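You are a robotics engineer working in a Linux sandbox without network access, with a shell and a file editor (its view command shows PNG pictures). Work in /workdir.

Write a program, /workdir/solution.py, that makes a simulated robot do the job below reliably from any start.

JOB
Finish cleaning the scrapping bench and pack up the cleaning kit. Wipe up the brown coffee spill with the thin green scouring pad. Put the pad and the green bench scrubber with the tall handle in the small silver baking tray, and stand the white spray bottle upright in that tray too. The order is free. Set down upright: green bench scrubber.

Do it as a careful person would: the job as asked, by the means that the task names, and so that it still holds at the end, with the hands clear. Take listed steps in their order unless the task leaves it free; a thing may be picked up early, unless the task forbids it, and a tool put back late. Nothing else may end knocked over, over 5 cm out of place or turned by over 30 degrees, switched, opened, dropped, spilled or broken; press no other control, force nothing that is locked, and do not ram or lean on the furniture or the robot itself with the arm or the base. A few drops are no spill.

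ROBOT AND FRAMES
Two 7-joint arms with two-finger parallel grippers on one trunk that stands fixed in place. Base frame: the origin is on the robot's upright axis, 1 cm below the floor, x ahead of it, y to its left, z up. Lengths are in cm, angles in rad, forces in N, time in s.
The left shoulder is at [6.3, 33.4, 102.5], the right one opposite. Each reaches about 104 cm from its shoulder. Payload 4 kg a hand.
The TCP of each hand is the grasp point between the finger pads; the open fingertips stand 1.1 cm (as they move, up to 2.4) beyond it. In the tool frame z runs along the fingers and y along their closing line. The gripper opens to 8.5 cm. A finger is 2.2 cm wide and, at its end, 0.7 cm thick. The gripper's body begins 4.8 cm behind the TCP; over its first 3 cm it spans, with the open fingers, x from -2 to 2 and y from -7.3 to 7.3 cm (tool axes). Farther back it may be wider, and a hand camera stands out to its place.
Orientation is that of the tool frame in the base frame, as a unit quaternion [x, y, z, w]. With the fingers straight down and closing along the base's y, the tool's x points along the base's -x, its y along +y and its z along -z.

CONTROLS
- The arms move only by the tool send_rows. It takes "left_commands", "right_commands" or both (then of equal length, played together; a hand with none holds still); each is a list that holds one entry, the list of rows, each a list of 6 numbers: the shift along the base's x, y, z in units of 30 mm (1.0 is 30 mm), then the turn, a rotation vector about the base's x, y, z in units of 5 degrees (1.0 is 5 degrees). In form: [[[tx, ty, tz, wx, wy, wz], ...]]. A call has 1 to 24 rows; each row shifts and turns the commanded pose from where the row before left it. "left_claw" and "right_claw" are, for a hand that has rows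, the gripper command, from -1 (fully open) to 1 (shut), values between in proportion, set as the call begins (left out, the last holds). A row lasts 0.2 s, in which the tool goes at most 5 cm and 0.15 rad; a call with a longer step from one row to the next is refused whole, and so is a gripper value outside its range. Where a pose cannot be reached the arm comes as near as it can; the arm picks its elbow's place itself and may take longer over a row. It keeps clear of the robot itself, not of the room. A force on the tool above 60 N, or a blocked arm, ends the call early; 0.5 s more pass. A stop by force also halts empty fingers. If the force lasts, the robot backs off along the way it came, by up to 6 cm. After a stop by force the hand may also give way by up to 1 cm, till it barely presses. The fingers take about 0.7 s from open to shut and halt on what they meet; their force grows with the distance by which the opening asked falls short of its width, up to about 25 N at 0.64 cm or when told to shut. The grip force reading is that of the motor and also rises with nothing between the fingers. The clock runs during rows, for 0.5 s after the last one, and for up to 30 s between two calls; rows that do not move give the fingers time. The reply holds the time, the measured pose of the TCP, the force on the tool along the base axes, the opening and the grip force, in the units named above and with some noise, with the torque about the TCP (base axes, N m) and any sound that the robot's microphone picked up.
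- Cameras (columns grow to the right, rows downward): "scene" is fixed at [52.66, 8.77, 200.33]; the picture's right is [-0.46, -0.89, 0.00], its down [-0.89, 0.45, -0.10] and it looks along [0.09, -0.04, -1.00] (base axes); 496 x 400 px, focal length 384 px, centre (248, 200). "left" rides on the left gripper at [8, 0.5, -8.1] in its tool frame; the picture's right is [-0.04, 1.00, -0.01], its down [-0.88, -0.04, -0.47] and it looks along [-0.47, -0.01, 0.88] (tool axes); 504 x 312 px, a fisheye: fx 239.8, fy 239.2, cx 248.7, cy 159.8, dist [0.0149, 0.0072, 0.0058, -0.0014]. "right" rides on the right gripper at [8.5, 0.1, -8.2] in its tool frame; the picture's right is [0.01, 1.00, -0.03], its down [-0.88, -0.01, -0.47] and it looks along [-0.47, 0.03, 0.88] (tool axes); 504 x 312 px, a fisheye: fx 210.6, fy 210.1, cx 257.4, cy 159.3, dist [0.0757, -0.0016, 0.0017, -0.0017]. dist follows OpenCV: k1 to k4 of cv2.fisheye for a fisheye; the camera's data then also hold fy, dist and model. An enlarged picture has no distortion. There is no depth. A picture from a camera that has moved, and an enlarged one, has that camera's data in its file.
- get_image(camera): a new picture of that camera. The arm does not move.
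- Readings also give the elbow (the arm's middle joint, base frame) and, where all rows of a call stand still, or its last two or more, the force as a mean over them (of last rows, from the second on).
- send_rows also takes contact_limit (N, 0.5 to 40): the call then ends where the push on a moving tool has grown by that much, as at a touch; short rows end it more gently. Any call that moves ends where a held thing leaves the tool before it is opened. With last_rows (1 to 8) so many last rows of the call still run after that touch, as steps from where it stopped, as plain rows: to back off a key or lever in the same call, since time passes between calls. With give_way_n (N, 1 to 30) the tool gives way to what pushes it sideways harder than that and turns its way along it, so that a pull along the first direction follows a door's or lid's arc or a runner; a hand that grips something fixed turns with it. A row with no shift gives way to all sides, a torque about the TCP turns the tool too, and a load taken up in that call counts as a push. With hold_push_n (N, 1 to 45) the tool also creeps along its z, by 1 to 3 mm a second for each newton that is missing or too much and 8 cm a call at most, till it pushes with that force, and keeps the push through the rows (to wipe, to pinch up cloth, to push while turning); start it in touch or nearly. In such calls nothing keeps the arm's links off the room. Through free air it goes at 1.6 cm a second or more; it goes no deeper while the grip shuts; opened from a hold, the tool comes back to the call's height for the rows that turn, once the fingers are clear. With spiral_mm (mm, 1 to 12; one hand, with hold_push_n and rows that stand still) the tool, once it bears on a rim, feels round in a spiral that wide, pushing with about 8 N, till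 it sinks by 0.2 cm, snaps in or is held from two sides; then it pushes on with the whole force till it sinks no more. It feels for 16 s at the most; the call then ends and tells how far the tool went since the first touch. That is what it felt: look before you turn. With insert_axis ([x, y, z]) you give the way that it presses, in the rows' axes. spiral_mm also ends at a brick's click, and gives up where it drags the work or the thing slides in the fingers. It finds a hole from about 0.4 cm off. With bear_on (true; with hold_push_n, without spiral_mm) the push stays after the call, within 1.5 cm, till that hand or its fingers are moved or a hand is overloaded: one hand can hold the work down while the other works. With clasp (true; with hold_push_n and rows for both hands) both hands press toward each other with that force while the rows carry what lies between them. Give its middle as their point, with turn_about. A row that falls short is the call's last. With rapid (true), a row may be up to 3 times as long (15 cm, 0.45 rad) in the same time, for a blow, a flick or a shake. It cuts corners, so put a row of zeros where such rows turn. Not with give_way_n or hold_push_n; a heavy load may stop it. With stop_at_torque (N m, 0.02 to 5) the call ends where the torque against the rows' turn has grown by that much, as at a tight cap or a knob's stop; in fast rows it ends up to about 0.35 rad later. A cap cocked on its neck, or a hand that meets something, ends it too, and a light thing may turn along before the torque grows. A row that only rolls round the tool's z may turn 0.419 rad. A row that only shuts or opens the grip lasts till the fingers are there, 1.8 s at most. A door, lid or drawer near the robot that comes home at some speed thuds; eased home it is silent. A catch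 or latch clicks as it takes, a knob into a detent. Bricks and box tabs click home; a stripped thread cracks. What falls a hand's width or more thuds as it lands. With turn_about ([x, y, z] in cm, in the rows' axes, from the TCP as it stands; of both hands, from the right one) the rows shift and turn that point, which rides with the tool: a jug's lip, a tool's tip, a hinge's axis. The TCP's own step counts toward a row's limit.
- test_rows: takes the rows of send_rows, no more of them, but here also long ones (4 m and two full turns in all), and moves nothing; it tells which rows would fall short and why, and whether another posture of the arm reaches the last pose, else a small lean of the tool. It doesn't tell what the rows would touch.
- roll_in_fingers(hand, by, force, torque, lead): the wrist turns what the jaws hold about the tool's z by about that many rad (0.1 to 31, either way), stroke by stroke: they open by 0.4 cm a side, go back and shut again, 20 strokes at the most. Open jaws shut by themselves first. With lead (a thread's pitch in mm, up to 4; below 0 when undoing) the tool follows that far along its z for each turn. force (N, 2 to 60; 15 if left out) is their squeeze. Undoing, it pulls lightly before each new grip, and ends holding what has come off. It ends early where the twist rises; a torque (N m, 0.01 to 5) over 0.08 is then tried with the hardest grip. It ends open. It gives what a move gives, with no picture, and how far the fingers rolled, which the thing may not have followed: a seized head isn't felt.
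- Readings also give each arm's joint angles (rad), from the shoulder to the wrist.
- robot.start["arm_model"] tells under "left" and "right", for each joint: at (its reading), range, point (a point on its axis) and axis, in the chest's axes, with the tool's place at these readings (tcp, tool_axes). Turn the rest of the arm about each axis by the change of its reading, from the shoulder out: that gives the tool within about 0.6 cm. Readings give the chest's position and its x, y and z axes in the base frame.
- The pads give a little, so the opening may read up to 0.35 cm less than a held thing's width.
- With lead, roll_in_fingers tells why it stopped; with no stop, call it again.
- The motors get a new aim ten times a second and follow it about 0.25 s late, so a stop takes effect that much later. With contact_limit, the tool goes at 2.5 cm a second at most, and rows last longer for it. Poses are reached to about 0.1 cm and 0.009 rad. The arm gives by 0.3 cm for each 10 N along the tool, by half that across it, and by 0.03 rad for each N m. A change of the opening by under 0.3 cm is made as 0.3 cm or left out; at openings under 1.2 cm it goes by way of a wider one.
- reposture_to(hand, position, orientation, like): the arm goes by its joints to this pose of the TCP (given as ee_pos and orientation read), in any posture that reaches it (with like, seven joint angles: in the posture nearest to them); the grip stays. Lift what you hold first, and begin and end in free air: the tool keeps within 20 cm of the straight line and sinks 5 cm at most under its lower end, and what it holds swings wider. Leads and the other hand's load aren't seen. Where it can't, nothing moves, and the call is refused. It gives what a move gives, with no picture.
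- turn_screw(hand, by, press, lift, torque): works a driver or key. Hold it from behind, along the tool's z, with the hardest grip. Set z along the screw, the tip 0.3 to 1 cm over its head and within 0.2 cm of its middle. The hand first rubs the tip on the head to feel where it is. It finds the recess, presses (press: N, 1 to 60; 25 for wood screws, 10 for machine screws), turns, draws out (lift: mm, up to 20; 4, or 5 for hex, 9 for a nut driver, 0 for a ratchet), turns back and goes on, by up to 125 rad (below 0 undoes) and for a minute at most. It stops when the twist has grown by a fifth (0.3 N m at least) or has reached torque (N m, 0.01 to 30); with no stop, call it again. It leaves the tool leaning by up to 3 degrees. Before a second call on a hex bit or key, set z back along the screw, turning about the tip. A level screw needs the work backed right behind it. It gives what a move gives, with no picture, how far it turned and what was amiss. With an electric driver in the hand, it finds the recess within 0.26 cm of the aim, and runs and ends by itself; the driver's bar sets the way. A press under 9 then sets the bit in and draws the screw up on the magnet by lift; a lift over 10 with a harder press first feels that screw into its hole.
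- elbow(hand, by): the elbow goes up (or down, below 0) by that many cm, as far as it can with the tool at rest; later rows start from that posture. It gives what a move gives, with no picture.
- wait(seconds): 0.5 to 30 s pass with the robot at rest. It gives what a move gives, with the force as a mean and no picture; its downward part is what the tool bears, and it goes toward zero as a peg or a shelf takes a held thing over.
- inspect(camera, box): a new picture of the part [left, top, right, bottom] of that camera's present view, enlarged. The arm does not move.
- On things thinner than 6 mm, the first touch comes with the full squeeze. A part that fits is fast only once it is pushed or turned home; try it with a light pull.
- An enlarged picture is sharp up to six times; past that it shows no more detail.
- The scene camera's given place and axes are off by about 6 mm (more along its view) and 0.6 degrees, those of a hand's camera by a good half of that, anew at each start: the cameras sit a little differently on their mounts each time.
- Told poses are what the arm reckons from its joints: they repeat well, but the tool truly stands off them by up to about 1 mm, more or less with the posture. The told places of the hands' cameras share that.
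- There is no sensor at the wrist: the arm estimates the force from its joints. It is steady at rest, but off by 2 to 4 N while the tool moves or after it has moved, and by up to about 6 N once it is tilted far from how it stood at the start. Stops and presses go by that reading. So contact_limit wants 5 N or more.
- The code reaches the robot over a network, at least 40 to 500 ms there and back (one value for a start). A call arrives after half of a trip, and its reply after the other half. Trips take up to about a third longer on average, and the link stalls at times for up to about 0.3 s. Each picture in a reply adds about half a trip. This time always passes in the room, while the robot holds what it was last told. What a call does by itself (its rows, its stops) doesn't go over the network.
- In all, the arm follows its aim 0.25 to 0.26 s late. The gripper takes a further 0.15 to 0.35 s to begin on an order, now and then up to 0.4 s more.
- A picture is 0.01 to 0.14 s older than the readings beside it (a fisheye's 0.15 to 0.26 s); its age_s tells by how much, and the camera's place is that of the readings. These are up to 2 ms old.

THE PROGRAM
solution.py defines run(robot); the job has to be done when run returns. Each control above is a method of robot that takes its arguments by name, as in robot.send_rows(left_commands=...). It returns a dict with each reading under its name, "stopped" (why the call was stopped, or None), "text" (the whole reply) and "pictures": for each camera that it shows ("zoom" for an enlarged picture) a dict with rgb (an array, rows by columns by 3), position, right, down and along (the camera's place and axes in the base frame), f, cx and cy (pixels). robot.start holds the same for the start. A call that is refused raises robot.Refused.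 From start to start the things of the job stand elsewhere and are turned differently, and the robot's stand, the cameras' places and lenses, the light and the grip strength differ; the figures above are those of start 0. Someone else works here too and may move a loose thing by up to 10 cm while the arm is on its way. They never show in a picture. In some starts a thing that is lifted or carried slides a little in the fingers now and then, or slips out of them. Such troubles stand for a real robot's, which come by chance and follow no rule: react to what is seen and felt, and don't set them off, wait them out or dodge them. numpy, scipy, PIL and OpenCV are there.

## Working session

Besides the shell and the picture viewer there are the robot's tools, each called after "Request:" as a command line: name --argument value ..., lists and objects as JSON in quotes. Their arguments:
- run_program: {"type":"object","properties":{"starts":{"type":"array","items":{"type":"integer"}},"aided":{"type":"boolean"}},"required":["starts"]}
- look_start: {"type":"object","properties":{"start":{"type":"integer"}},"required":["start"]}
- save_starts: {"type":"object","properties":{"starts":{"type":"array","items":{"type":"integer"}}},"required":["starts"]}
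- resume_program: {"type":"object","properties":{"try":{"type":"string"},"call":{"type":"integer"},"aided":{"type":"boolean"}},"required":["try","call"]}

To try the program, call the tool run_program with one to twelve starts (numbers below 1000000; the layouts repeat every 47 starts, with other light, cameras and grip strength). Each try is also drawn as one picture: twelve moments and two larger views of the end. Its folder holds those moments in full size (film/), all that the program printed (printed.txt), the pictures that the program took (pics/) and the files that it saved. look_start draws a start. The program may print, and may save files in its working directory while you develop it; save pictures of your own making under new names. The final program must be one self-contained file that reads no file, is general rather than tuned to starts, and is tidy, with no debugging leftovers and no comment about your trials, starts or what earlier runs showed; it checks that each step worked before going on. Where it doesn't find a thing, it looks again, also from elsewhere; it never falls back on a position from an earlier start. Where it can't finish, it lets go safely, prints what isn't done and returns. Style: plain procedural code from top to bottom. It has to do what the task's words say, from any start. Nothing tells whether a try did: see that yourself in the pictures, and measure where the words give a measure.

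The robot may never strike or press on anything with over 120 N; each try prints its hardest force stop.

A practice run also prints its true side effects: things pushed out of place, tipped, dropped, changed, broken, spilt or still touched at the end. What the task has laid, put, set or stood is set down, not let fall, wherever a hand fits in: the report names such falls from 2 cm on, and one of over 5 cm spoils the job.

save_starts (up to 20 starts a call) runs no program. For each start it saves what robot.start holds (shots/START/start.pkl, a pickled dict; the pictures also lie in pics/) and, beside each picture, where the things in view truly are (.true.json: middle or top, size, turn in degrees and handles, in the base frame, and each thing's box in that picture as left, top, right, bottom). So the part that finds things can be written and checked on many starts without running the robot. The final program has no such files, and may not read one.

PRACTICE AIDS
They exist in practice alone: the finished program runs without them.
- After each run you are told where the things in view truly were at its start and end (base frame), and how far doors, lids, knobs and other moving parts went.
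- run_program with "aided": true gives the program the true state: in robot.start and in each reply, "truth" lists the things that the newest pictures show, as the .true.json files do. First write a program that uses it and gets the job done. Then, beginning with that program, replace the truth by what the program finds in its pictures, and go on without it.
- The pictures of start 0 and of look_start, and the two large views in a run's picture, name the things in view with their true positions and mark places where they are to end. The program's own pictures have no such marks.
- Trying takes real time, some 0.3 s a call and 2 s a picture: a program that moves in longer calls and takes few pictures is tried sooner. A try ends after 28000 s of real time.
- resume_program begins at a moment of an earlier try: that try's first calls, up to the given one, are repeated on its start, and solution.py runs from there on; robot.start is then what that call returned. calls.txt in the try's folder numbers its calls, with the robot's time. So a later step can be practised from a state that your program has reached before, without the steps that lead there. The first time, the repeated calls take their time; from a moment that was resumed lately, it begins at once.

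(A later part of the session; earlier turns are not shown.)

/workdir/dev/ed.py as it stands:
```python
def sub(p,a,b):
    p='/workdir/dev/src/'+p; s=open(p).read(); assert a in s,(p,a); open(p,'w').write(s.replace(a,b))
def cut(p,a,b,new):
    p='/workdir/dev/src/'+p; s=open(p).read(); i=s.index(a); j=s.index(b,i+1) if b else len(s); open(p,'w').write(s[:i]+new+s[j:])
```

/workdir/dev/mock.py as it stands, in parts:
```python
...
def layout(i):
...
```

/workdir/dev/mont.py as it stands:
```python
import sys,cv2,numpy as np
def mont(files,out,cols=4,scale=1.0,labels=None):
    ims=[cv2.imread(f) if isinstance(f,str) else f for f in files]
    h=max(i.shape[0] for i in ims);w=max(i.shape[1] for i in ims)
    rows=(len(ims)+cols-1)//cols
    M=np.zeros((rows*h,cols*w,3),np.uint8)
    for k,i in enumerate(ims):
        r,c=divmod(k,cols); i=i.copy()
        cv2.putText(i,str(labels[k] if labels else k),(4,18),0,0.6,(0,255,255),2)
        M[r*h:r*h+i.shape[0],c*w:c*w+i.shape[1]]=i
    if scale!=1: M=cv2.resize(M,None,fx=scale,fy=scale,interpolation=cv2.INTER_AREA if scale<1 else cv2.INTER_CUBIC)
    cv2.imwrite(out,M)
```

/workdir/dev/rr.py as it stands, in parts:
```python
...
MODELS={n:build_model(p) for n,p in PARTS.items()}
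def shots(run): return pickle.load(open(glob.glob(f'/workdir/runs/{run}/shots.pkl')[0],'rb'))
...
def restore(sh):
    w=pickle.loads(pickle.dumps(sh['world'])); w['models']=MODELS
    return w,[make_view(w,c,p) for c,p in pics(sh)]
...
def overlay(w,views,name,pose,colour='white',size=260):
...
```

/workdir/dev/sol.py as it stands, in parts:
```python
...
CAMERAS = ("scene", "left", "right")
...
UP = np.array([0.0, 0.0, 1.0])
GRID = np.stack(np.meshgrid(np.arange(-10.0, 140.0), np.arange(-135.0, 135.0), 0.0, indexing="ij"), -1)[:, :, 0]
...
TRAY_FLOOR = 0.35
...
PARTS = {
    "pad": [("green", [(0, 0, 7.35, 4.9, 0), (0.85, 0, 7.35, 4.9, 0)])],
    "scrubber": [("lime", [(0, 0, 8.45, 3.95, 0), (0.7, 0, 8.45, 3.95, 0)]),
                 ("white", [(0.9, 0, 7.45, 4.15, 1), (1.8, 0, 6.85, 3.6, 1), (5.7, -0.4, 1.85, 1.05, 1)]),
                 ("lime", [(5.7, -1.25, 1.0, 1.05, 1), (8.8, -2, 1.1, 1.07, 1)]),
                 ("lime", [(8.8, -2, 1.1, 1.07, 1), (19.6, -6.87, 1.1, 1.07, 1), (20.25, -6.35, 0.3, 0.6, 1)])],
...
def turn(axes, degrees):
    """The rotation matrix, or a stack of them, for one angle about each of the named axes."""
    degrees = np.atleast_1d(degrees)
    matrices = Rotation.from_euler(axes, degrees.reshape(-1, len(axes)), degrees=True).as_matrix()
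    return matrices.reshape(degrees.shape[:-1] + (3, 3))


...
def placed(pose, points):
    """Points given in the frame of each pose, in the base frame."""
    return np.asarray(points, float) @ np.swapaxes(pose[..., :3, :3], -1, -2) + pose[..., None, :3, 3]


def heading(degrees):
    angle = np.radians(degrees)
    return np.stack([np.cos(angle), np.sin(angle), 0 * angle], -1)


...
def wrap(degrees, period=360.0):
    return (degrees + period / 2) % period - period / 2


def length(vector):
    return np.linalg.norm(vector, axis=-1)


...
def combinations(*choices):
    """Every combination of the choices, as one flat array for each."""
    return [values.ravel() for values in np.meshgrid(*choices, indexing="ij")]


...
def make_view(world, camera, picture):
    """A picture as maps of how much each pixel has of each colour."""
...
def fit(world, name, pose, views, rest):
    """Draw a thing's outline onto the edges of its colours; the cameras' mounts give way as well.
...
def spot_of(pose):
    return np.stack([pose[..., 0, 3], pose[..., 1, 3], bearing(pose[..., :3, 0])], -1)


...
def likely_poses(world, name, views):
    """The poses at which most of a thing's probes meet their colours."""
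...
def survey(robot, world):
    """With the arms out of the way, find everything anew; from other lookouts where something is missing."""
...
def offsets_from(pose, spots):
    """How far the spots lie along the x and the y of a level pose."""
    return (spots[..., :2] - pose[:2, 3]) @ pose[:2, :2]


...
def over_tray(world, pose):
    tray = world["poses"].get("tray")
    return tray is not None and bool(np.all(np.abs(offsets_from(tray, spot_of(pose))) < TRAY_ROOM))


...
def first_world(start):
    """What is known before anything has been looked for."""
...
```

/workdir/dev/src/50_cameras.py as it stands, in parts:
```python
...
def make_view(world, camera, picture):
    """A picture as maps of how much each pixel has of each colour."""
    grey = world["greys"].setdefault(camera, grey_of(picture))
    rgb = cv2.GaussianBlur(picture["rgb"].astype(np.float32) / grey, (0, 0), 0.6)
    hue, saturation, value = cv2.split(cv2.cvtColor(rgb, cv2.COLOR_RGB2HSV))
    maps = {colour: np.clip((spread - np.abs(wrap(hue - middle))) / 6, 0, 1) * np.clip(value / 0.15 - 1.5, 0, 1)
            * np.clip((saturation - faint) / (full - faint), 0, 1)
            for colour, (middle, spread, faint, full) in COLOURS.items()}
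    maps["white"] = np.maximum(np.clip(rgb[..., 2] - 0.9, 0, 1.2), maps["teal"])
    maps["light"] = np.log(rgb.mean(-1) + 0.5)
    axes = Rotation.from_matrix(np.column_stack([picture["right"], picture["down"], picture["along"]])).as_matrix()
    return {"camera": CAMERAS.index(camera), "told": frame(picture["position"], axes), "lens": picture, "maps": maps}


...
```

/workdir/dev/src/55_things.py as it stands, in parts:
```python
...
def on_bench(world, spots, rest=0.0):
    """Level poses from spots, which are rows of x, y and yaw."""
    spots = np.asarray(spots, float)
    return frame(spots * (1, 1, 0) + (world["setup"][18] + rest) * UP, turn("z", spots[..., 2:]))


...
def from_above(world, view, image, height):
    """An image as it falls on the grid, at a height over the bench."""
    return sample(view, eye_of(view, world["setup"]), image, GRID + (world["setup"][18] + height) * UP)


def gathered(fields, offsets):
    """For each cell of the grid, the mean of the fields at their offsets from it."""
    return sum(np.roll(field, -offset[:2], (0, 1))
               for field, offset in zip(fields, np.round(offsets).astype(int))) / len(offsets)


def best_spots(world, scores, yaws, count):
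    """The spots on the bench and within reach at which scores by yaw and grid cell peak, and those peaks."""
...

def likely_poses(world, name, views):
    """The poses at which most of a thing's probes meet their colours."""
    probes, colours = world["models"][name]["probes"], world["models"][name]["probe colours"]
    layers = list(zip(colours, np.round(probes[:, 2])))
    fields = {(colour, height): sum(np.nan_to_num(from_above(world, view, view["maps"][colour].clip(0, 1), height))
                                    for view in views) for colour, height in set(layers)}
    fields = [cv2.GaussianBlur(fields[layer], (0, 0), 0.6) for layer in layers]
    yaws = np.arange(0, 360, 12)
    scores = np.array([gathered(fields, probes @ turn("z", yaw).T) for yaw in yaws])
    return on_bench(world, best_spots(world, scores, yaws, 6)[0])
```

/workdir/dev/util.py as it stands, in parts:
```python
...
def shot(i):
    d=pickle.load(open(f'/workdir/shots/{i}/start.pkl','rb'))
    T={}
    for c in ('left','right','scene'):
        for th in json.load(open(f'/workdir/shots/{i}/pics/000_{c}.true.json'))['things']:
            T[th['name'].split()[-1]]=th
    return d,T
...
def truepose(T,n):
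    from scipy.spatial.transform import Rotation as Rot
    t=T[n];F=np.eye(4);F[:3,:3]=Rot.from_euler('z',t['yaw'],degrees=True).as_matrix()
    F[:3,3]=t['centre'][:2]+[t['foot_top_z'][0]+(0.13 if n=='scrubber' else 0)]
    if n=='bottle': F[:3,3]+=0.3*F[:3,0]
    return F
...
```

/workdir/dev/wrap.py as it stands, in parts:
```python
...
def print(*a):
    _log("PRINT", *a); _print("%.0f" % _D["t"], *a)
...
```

View /tmp/v.png

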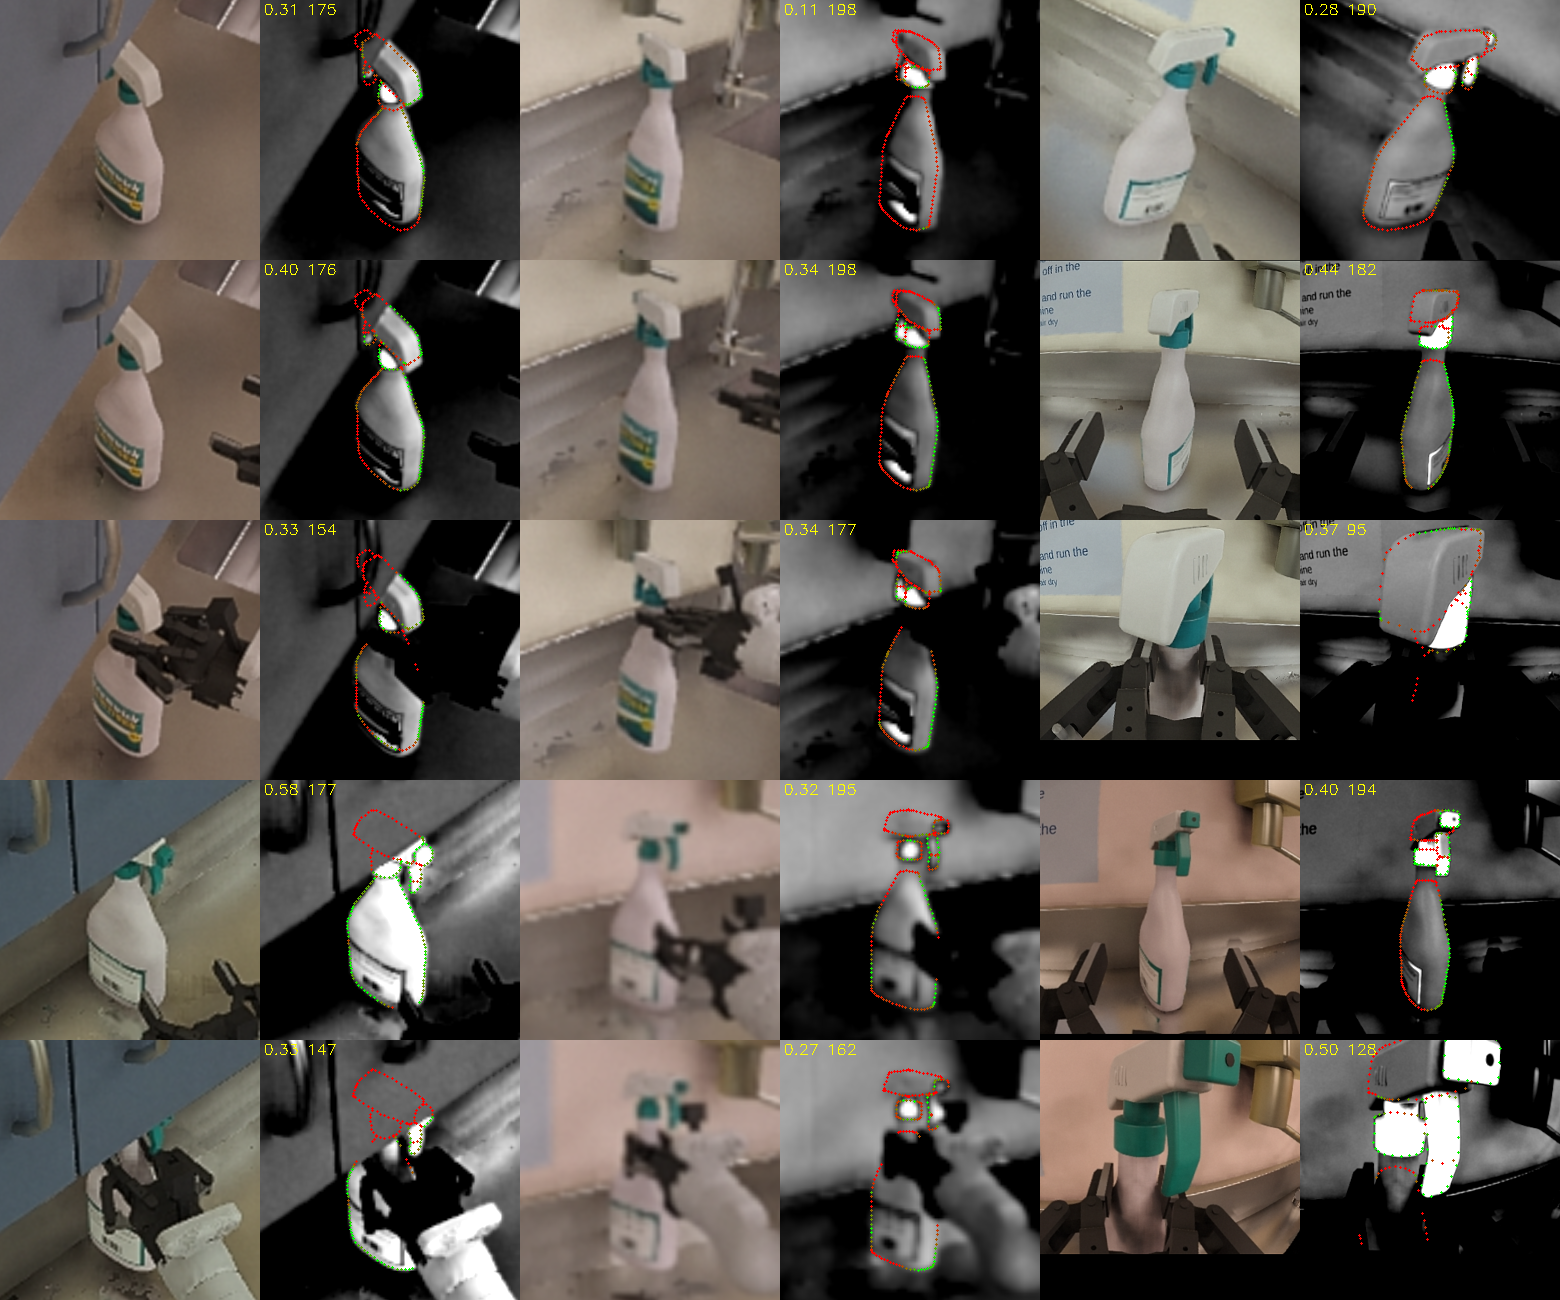

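```bash
cd /workdir/dev && cat > t2.py <<'E'
from rr import *
import sys
data=[]
for run,ids in (('014_start2',(1,9,11,19,20,21,22,25,29,33,34)),('014_start3',(1,9,16,17,18,19,23,24,32,48)),('014_start0',(1,9,15,17,18,19)),('014_start5',(1,2,10,11,17))):
    sh=shots(run); data+=[(run,i,sh[i]) for i in ids]
def variant(w,v,cam,k):
    rgb=cv2.GaussianBlur(v['lens']['rgb'].astype(np.float32)/w['greys'][cam],(0,0),.6); r,g,b=cv2.split(rgb); t=v['maps']['teal']
    pink=(r+b-2*g)/(g+.3)
    m={0:np.clip(b-.9,0,1.2),1:1.5*np.clip(b-.75,0,1.3),2:2*np.log(np.maximum(b,.7)/.7),3:np.clip(2*np.log(np.maximum(b,.1)/.7)+3*pink,0,9),4:np.clip(2*np.log(np.maximum(b,.1)/.7)+5*pink,0,9),5:np.clip(2*np.log(np.maximum(b,.1)/.7)+4*(b-g)/(g+.3),0,9)}[k]
    v['maps']['white']=np.maximum(m,t*(1 if k==0 else 1.4))
for k in range(6):
    good=[];bad=[];E=[]
    for run,i,s in data:
        w,v=restore(s)
        for x in v: variant(w,x,CAMERAS[x['camera']],k)
        T=s['truth']; T['bottle'].setdefault('foot_top_z',[T['bottle']['centre'][2]-13.5,0]); tp=U.truepose(T,'bottle')
        F=[fit(w,'bottle',p,v,TRAY_FLOOR*over_tray(w,p)) for p in likely_poses(w,'bottle',v)]
        f=max(F,key=lambda f:f['evidence']); good.append(f['match']); E.append([*(f['pose']-tp)[:2,3],wrap(spot_of(f['pose'])[2]-spot_of(tp)[2])])
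        bad.append(max([x['match'] for x in F if length((x['pose']-tp)[:2,3])>5],default=0))
    print(k,'good',np.percentile(good,(0,10,50)),'bad',np.percentile(bad,(50,90,100)),'err',np.abs(E).mean(0),np.abs(E).max(0),flush=True)
E
OMP_NUM_THREADS=1 python t2.py
```

```text
0 good [0.06 0.33 0.49] bad [0.1  0.16 0.23] err [1.15 1.72 5.01] [30.34 45.88 84.36]
1 good [0.08 0.42 0.56] bad [0.12 0.18 0.27] err [0.3  0.31 9.11] [  2.86   4.58 178.99]
2 good [0.14 0.46 0.57] bad [0.13 0.18 0.28] err [0.27 0.26 9.79] [  2.21   2.96 178.71]
3 good [0.13 0.46 0.57] bad [0.13 0.21 0.25] err [ 0.35  0.18 10.91] [  3.53   0.82 166.46]
4 good [0.14 0.46 0.57] bad [0.13 0.21 0.24] err [ 0.32  0.16 10.59] [  3.56   0.75 162.84]
5 good [0.15 0.47 0.6 ] bad [0.14 0.19 0.22] err [ 0.35  0.19 11.06] [  3.48   0.96 166.47]
```

```bash
cd /workdir/dev && sed -i 's/^for k in range(6):/for k in (5,):/' t2.py && cat >> t2.py <<'E'
rows=[]
for (run,i,s),g,e in zip(data,good,E):
    if g<.48: 
        print(run,i,'%.2f'%g,np.array(e)); w,v=restore(s)
        for x in v: variant(w,x,CAMERAS[x['camera']],k)
        rows.append(overlay(w,v,'bottle',U.truepose(s['truth'],'bottle'),size=220))
cv2.imwrite('/tmp/v.png',np.vstack(rows))
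E
OMP_NUM_THREADS=1 python t2.py
```

```text
5 good [0.15 0.47 0.6 ] bad [0.14 0.19 0.22] err [ 0.35  0.19 11.06] [  3.48   0.96 166.47]
014_start2 1 0.47 [0.17 0.55 0.59]
014_start2 9 0.48 [0.24 0.3  0.41]
014_start2 33 0.44 [-0.14 -0.   -0.01]
014_start5 11 0.16 [ -3.17  -0.77 166.47]
014_start5 17 0.15 [ -3.48  -0.96 166.47]
```

View /tmp/v.png

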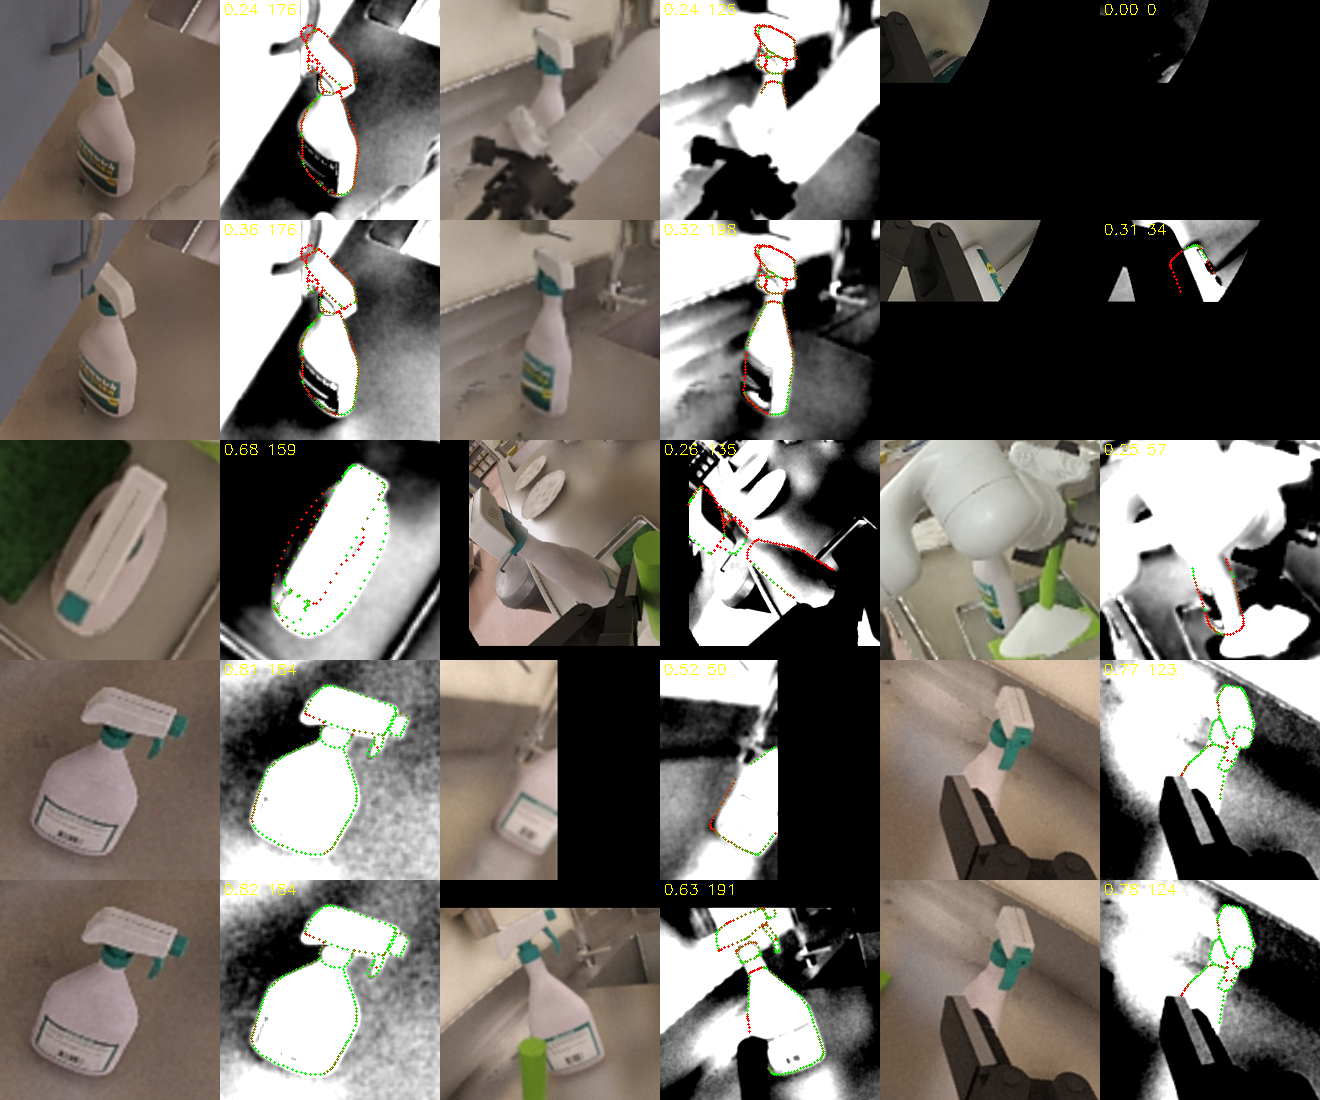

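```bash
cd /workdir/dev && python - <<'E'
from ed import *
sub('50_cameras.py','''    maps["white"] = np.maximum(np.clip(rgb[..., 2] - 0.9, 0, 1.2), maps["teal"])
''','''    _, green, blue = cv2.split(rgb)
    maps["tint"] = (blue - green) / (green + 0.3)
    maps["white"] = np.maximum(2 * np.log(blue.clip(0.1) / 0.7) + 4 * maps["tint"], 1.4 * maps["teal"])
''')
cut('55_things.py','def likely_poses',None,'''def likely_poses(world, name, views):
    """The poses at which most of a thing's probes meet their colours, where these stand out from what is round them."""
    probes, colours = world["models"][name]["probes"], world["models"][name]["probe colours"]
    layers, fields = list(zip(colours, np.round(probes[:, 2]))), {}
    for colour, height in set(layers):
        field = sum(np.nan_to_num(from_above(world, view, view["maps"][colour], height)) for view in views)
        fields[colour, height] = cv2.GaussianBlur(field, (0, 0), 0.6) - 0.8 * cv2.GaussianBlur(field, (0, 0), 6)
    yaws = np.arange(0, 360, 12)
    scores = np.array([gathered([fields[layer] for layer in layers], probes @ turn("z", yaw).T) for yaw in yaws])
    spots = best_spots(world, scores, yaws, 6)[0]
    return on_bench(world, [*spots, spots[0] + 180 * UP])
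''')
E
cat > t3.py <<'E'
from rr import *
import sys
def dataset():
    for run,ids in (('014_start2',(0,1,9,11,19,20,21,22,25,29,33,34)),('014_start3',(0,1,9,16,17,18,19,23,24,32,48)),('014_start0',(0,1,9,15,17,18,19)),('014_start5',(0,1,2,10,11,17))):
        sh=shots(run)
        for i in ids: yield (run,i,*restore(sh[i]),sh[i]['truth'])
    for i in U.SURV: yield ('surv',i,*survey_world(i))
def survey_world(i):
    d,s,T=U.survey(i); w=first_world(s); w['models']=MODELS
    return w,d,T
if __name__=='__main__':
    d,s,T=U.survey(0); print({k:(type(v),len(v)) for k,v in d.items()})
E
python t3.py; sed -n 1,25p vis2.py
```

```text
{'start': (<class 'dict'>, 23), 'readings': (<class 'dict'>, 22), 'pics': (<class 'dict'>, 3), 'truth': (<class 'dict'>, 5)}
from vis0 import *
import pickle
out={}
for i in U.SURV:
    w,views,T=mkworld(i); line=f'{i:2d}'
    for n in ('scrubber','pad','bottle'):
        fs=[fit(w,n,p,views,0.0) for p in search(w,n,views)]; k=int(np.argmax([f['match'] for f in fs])); f=fs[k]
        w['poses'][n]=f['pose']; w['setup']=f['setup']; w['doubt']=f['doubt']
        line+=' %s k%d %.2f %s'%(n[:3],k,f['match'],err(f['pose'],U.truepose(T,n),180 if n=='pad' else 360).round(1))
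    print(line); out[i]=(w['poses'],w['setup'],w['doubt'])
pickle.dump(out,open('calib.pkl','wb'))
```

```bash
cd /workdir/dev && cat >> rr.py <<'E'
def survey_world(i):
    d,s,T=U.survey(i); keep=S.build_model; S.build_model=lambda p:None; w=first_world(s); S.build_model=keep; w['models']=MODELS; w['readings']=d['readings']
    return w,[make_view(w,c,d['pics'][c]) for c in CAMERAS],T
def tpose(T,n):
    T[n].setdefault('foot_top_z',[T[n]['centre'][2]-{'pad':.45,'tray':1,'scrubber':10.3,'bottle':13.5}[n],0]); return U.truepose(T,n)
def perr(T,n,p):
    tp=tpose(T,n); return np.array([*(p-tp)[:2,3],wrap(spot_of(p)[2]-spot_of(tp)[2],180 if n in('pad','tray') else 360)])
E
cat > t3.py <<'E'
from rr import *
def dataset():
    for run,ids in (('014_start2',(0,1,9,11,19,20,21,22,25,29,33,34)),('014_start3',(0,1,9,16,17,18,19,23,24,32,48)),('014_start0',(0,1,9,15,17,18,19)),('014_start5',(0,1,2,10,11,17))):
        sh=shots(run)
        for i in ids: yield (run,i,*restore(sh[i]),sh[i]['truth'])
    for i in U.SURV: yield ('surv',i,*survey_world(i))
R={n:([],[]) for n in PARTS}
for run,i,w,v,T in dataset():
    for n in PARTS:
        if w['load'].get('name')==n: continue
        F=[fit(w,n,p,v,TRAY_FLOOR*over_tray(w,p)) for p in likely_poses(w,n,v)]
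        k=np.argmax([f['evidence'] for f in F]); f=F[k]; e=perr(T,n,f['pose']); R[n][0].append(f['match'])
        R[n][1].append(max([x['match'] for x in F if length(perr(T,n,x['pose'])*(1,1,.1))>3],default=0))
        first=min([j for j,x in enumerate(F) if length(perr(T,n,x['pose'])*(1,1,.2))<1.5],default=9)
        if length(e*(1,1,.2))>1.2 or f['match']<.42 or first>1: print(run,i,n,first,'%.2f'%f['match'],e)
        if f['match']>.45: w['setup'],w['doubt']=f['setup'],f['doubt']; w['poses'][n]=f['pose']
for n,(g,b) in R.items(): print(n,np.percentile(g,(0,10,50)),np.percentile(b,(50,90,100)))
E
OMP_NUM_THREADS=1 python t3.py
```

```text
014_start2 33 pad 0 0.41 [ -1.8    2.79 -89.81]
014_start0 19 scrubber 5 0.59 [-0.23  0.12 -0.14]
014_start5 1 bottle 3 0.66 [-0.05  0.06 -0.75]
014_start5 2 bottle 3 0.62 [ 0.07  0.06 -1.18]
014_start5 11 bottle 9 0.16 [-21.33  83.37 161.06]
014_start5 17 bottle 9 0.20 [-27.87  40.09 -69.75]
pad [0.41 0.57 0.68] [0.27 0.37 0.43]
scrubber [0.59 0.61 0.64] [0.37 0.4  0.45]
bottle [0.16 0.47 0.61] [0.45 0.52 0.58]
```

```bash
cd /workdir/dev && python - <<'E'
from ed import *
cut('55_things.py','def likely_poses',None,'''def likely_poses(world, name, views):
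    """The poses at which a thing's probes meet all its colours, where these stand out from what is round them."""
    model, yaws, scores = world["models"][name], np.arange(0, 360, 12), 1.0
    for colour in np.unique(model["probe colours"]):
        probes, fields = model["probes"][model["probe colours"] == colour], {}
        for height in np.unique(probes[:, 2].round()):
            field = sum(np.nan_to_num(from_above(world, view, view["maps"][colour], height)) for view in views)
            fields[height] = cv2.GaussianBlur(field, (0, 0), 0.6) - 0.8 * cv2.GaussianBlur(field, (0, 0), 6)
        fields = [fields[height] for height in probes[:, 2].round()]
        scores = scores * np.clip([gathered(fields, probes @ turn("z", yaw).T) for yaw in yaws], 0, None)
    spots = best_spots(world, scores, yaws, 6)[0]
    return on_bench(world, [*spots, spots[0] + 180 * UP])
''')
E
OMP_NUM_THREADS=1 python t3.py
```

```text
014_start2 33 pad 0 0.41 [ -1.8    2.79 -89.81]
014_start5 1 bottle 2 0.66 [-0.05  0.06 -0.75]
014_start5 2 bottle 2 0.62 [ 0.07  0.06 -1.18]
014_start5 11 bottle 9 0.11 [  -2.2     5.22 -123.47]
014_start5 17 bottle 9 0.15 [ -2.64   2.98 123.12]
pad [0.41 0.57 0.68] [0.27 0.37 0.43]
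scrubber [0.59 0.61 0.64] [0.37 0.4  0.45]
bottle [0.11 0.47 0.61] [0.44 0.52 0.58]
```

```bash
cd /workdir/dev && cat > t4.py <<'E'
from rr import *
import mock
def dataset():
    for run,ids in (('014_start2',(0,11,19)),('014_start3',(0,16)),('014_start0',(0,9)),('014_start5',(0,10))):
        sh=shots(run)
        for i in ids: yield (int(run[9:]),i,*restore(sh[i]),sh[i]['truth'])
    for i in U.SURV: yield (i,'s',*survey_world(i))
    for i in range(30):
        s,T=U.shot(i); w=first_world(s); yield i,'start',w,[make_view(w,c,s['pictures'][c]) for c in CAMERAS],T
def grain2(world,views,height,kind):
    total=0
    for view in views:
        num=den=0
        for m,k in kind:
            light = from_above(world, view, cv2.GaussianBlur(view["maps"][m], (0, 0), 1.0), height)
            slope = k*np.nan_to_num(cv2.Scharr(light, -1, 0, 1) + 1j * cv2.Scharr(light, -1, 1, 0)) / 32
            num=num+slope**2; den=den+np.abs(slope)**2
        total=total+num/(den+.015**2)
    return ndimage.gaussian_filter(total,.7)
for lay,i,w,v,T in dataset():
    P,sp,z=mock.layout(lay); w['setup'][18]=z; B=P['bench']
    things=np.array([tpose(T,n)[:3,3]*(1,1,0) for n in PARTS])
    yaw, back = combinations(np.arange(-90.0, 91.0), np.arange(10.0, 56.0, 0.5))
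    spots = things.mean(0) - back[:, None] * heading(yaw) + yaw[:, None] * UP
    depths = ((things[:, None] - spots) * heading(yaw)).sum(-1)
    corner=((np.array([(18,47,0),(18,-47,0)])[:,None]-spots)*heading(yaw)).sum(-1).max(0)
    spots = spots[(depths.min(0) > 0) & (depths.max(0) < 62) & (corner<3)]
    sideways = np.arange(-60.0, 61.0, 2.0)
    cells = placed(on_bench(w, spots), np.column_stack(combinations(0.0, sideways, 0.0))) - GRID[0, 0]
    off=offsets_from(B,spots)[:,0]; dy=wrap(spots[:,2]-spot_of(B)[2]); near=(np.abs(off)<1.3)&(np.abs(dy)<1.5); far=(np.abs(off)>3)|(np.abs(dy)>4)
    line=f'{lay} {i} yaw {spot_of(B)[2]:.0f} corner {offsets_from(B,np.array([(18,47,0),(18,-47,0)]))[:,0].max():.0f}'
    if not near.any(): print(line,'NONE'); continue
    r=[]
    for kind in ([('light',1)],[('light',1),('tint',2)]):
        e=(ndimage.map_coordinates(grain2(w,v,0,kind),np.moveaxis(cells[..., :2], -1, 0), order=1).mean(1)*np.exp(-2j*np.radians(spots[:,2]))).real
        line+=' | %.2f %.2f (%.1f %.1f)'%(e[near].max(),e[far].max(),off[e.argmax()],dy[e.argmax()]); r.append(e[near].max()/e[far].max())
    if i!='start' or min(r)<1.5: print(line)
E
OMP_NUM_THREADS=1 python t4.py
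```

```text
2 0 yaw 1 corner -28 | 1.20 0.99 (0.7 0.2) | 1.32 1.08 (0.7 0.2)
2 11 yaw 1 corner -28 | 1.08 0.80 (-0.8 0.2) | 1.12 0.85 (0.2 -0.8)
2 19 yaw 1 corner -28 | 1.24 0.99 (0.2 -0.8) | 1.38 1.11 (0.2 0.2)
3 0 yaw -42 corner -1 | 1.47 1.02 (-0.1 0.0) | 1.75 1.19 (-0.1 0.0)
3 16 yaw -42 corner -1 | 1.42 1.05 (0.1 0.0) | 1.64 1.21 (0.1 0.0)
0 0 yaw -1 corner -23 | 1.32 0.92 (0.1 0.4) | 1.72 1.10 (0.1 0.4)
0 9 yaw -1 corner -23 | 1.10 0.68 (-0.1 -0.6) | 1.35 0.81 (0.4 0.4)
5 0 yaw -7 corner -20 | 0.91 0.82 (-0.3 0.9) | 1.28 1.07 (-0.3 0.9)
5 10 yaw -7 corner -20 | 0.71 0.66 (0.4 0.9) | 1.05 0.84 (-0.1 -0.1)
0 s yaw -1 corner -23 | 1.43 1.06 (0.1 0.4) | 1.79 1.28 (0.1 0.4)
1 s yaw -2 corner -24 | 1.48 1.15 (-0.7 1.4) | 1.79 1.41 (-0.7 0.4)
3 s yaw -42 corner -1 | 1.59 1.26 (-0.1 0.0) | 1.82 1.37 (-0.1 0.0)
8 s yaw -3 corner -21 | 1.35 1.05 (-0.1 -1.9) | 1.58 1.23 (-0.1 -0.9)
9 s yaw 0 corner -25 | 1.18 1.03 (-0.5 1.0) | 1.43 1.17 (-1.0 0.0)
10 s yaw -4 corner -25 | 1.27 1.04 (-0.2 -0.8) | 1.57 1.20 (-0.2 -0.8)
12 s yaw -38 corner -2 | 1.80 1.35 (0.8 0.0) | 1.99 1.53 (0.8 0.0)
14 s yaw 2 corner -27 | 1.47 1.31 (0.8 0.4) | 1.89 1.48 (0.3 -0.6)
16 s yaw -41 corner -1 | 1.45 1.28 (0.4 -0.7) | 1.64 1.45 (-0.1 -1.7)
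19 s yaw -0 corner -26 | 1.19 0.89 (0.8 -0.7) | 1.41 1.06 (0.3 -0.7)
21 s yaw 5 corner -28 | 1.37 1.23 (0.6 1.4) | 1.72 1.48 (0.6 0.4)
28 s yaw 5 corner -22 | 1.18 1.12 (-0.1 2.1) | 1.47 1.35 (-0.1 1.1)
0 start yaw -1 corner -23 | 1.82 1.19 (0.1 0.4) | 2.34 1.58 (0.1 0.4)
1 start yaw -2 corner -24 | 1.08 0.85 (-0.2 0.4) | 1.58 1.17 (-0.7 0.4)
2 start yaw 1 corner -28 | 1.68 1.29 (0.2 0.2) | 1.91 1.53 (0.2 0.2)
3 start yaw -42 corner -1 | 1.38 1.05 (-0.1 0.0) | 1.61 1.20 (-0.1 0.0)
4 start yaw -5 corner -23 | 1.56 1.20 (0.1 1.1) | 1.97 1.66 (0.1 1.1)
5 start yaw -7 corner -20 | 1.37 1.08 (1.2 -1.1) | 1.81 1.43 (0.2 -0.1)
6 start yaw 2 corner -23 | 1.49 1.19 (1.1 -0.6) | 1.92 1.50 (0.6 0.4)
7 start yaw -0 corner -28 | 1.51 1.13 (0.1 -0.9) | 1.90 1.45 (0.1 0.1)
8 start yaw -3 corner -21 | 1.32 0.95 (0.9 -0.9) | 1.71 1.33 (-0.1 0.1)
9 start yaw 0 corner -25 | 1.61 1.10 (0.5 0.0) | 2.01 1.48 (-0.5 -1.0)
10 start yaw -4 corner -25 | 1.28 1.01 (0.8 0.2) | 1.63 1.29 (-0.2 0.2)
11 start yaw -7 corner -21 | 1.69 1.37 (0.2 1.3) | 2.18 1.74 (0.2 1.3)
12 start yaw -38 corner -2 | 1.85 1.21 (0.8 0.0) | 2.06 1.44 (0.8 0.0)
13 start yaw -6 corner -21 | 1.51 1.17 (0.9 -0.6) | 1.85 1.56 (-0.1 0.4)
14 start yaw 2 corner -27 | 1.92 1.49 (0.8 -0.6) | 2.42 1.84 (0.3 -0.6)
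15 start yaw -50 corner 4 | 1.56 1.20 (0.6 1.0) | 1.74 1.34 (0.6 1.0)
16 start yaw -41 corner -1 | 1.22 0.92 (1.4 1.3) | 1.36 1.07 (0.9 0.3)
17 start yaw -1 corner -26 | 1.61 1.27 (0.7 -0.4) | 1.91 1.52 (0.2 -0.4)
18 start yaw 4 corner -20 | 1.68 1.19 (-0.2 0.4) | 2.28 1.55 (-0.2 0.4)
19 start yaw -0 corner -26 | 1.64 1.14 (0.3 1.3) | 2.08 1.51 (0.3 0.3)
20 start yaw 6 corner -21 | 1.34 1.10 (-0.1 -0.6) | 1.72 1.40 (-0.1 -0.6)
21 start yaw 5 corner -28 | 1.65 1.25 (1.1 0.4) | 2.10 1.72 (0.6 0.4)
22 start yaw -1 corner -26 | 1.56 1.32 (-0.1 -1.3) | 1.94 1.71 (0.4 -1.3)
23 start yaw -39 corner -2 | 1.44 0.99 (0.3 -0.2) | 1.81 1.30 (-0.2 -0.2)
24 start yaw 6 corner -21 | 1.29 1.09 (0.2 1.5) | 1.63 1.43 (0.2 1.5)
25 start yaw 4 corner -23 | 1.90 1.34 (0.2 0.4) | 2.38 1.85 (-0.3 -0.6)
26 start yaw 5 corner -23 | 1.66 1.16 (1.3 0.4) | 2.18 1.58 (-0.2 0.4)
27 start yaw -3 corner -24 | 1.63 1.30 (0.6 -0.2) | 1.99 1.69 (0.6 -0.2)
28 start yaw 5 corner -22 | 1.53 1.17 (0.9 -0.9) | 1.84 1.43 (-0.1 0.1)
29 start yaw -4 corner -22 | 1.47 1.08 (0.4 0.2) | 1.88 1.39 (-0.1 -0.8)
```

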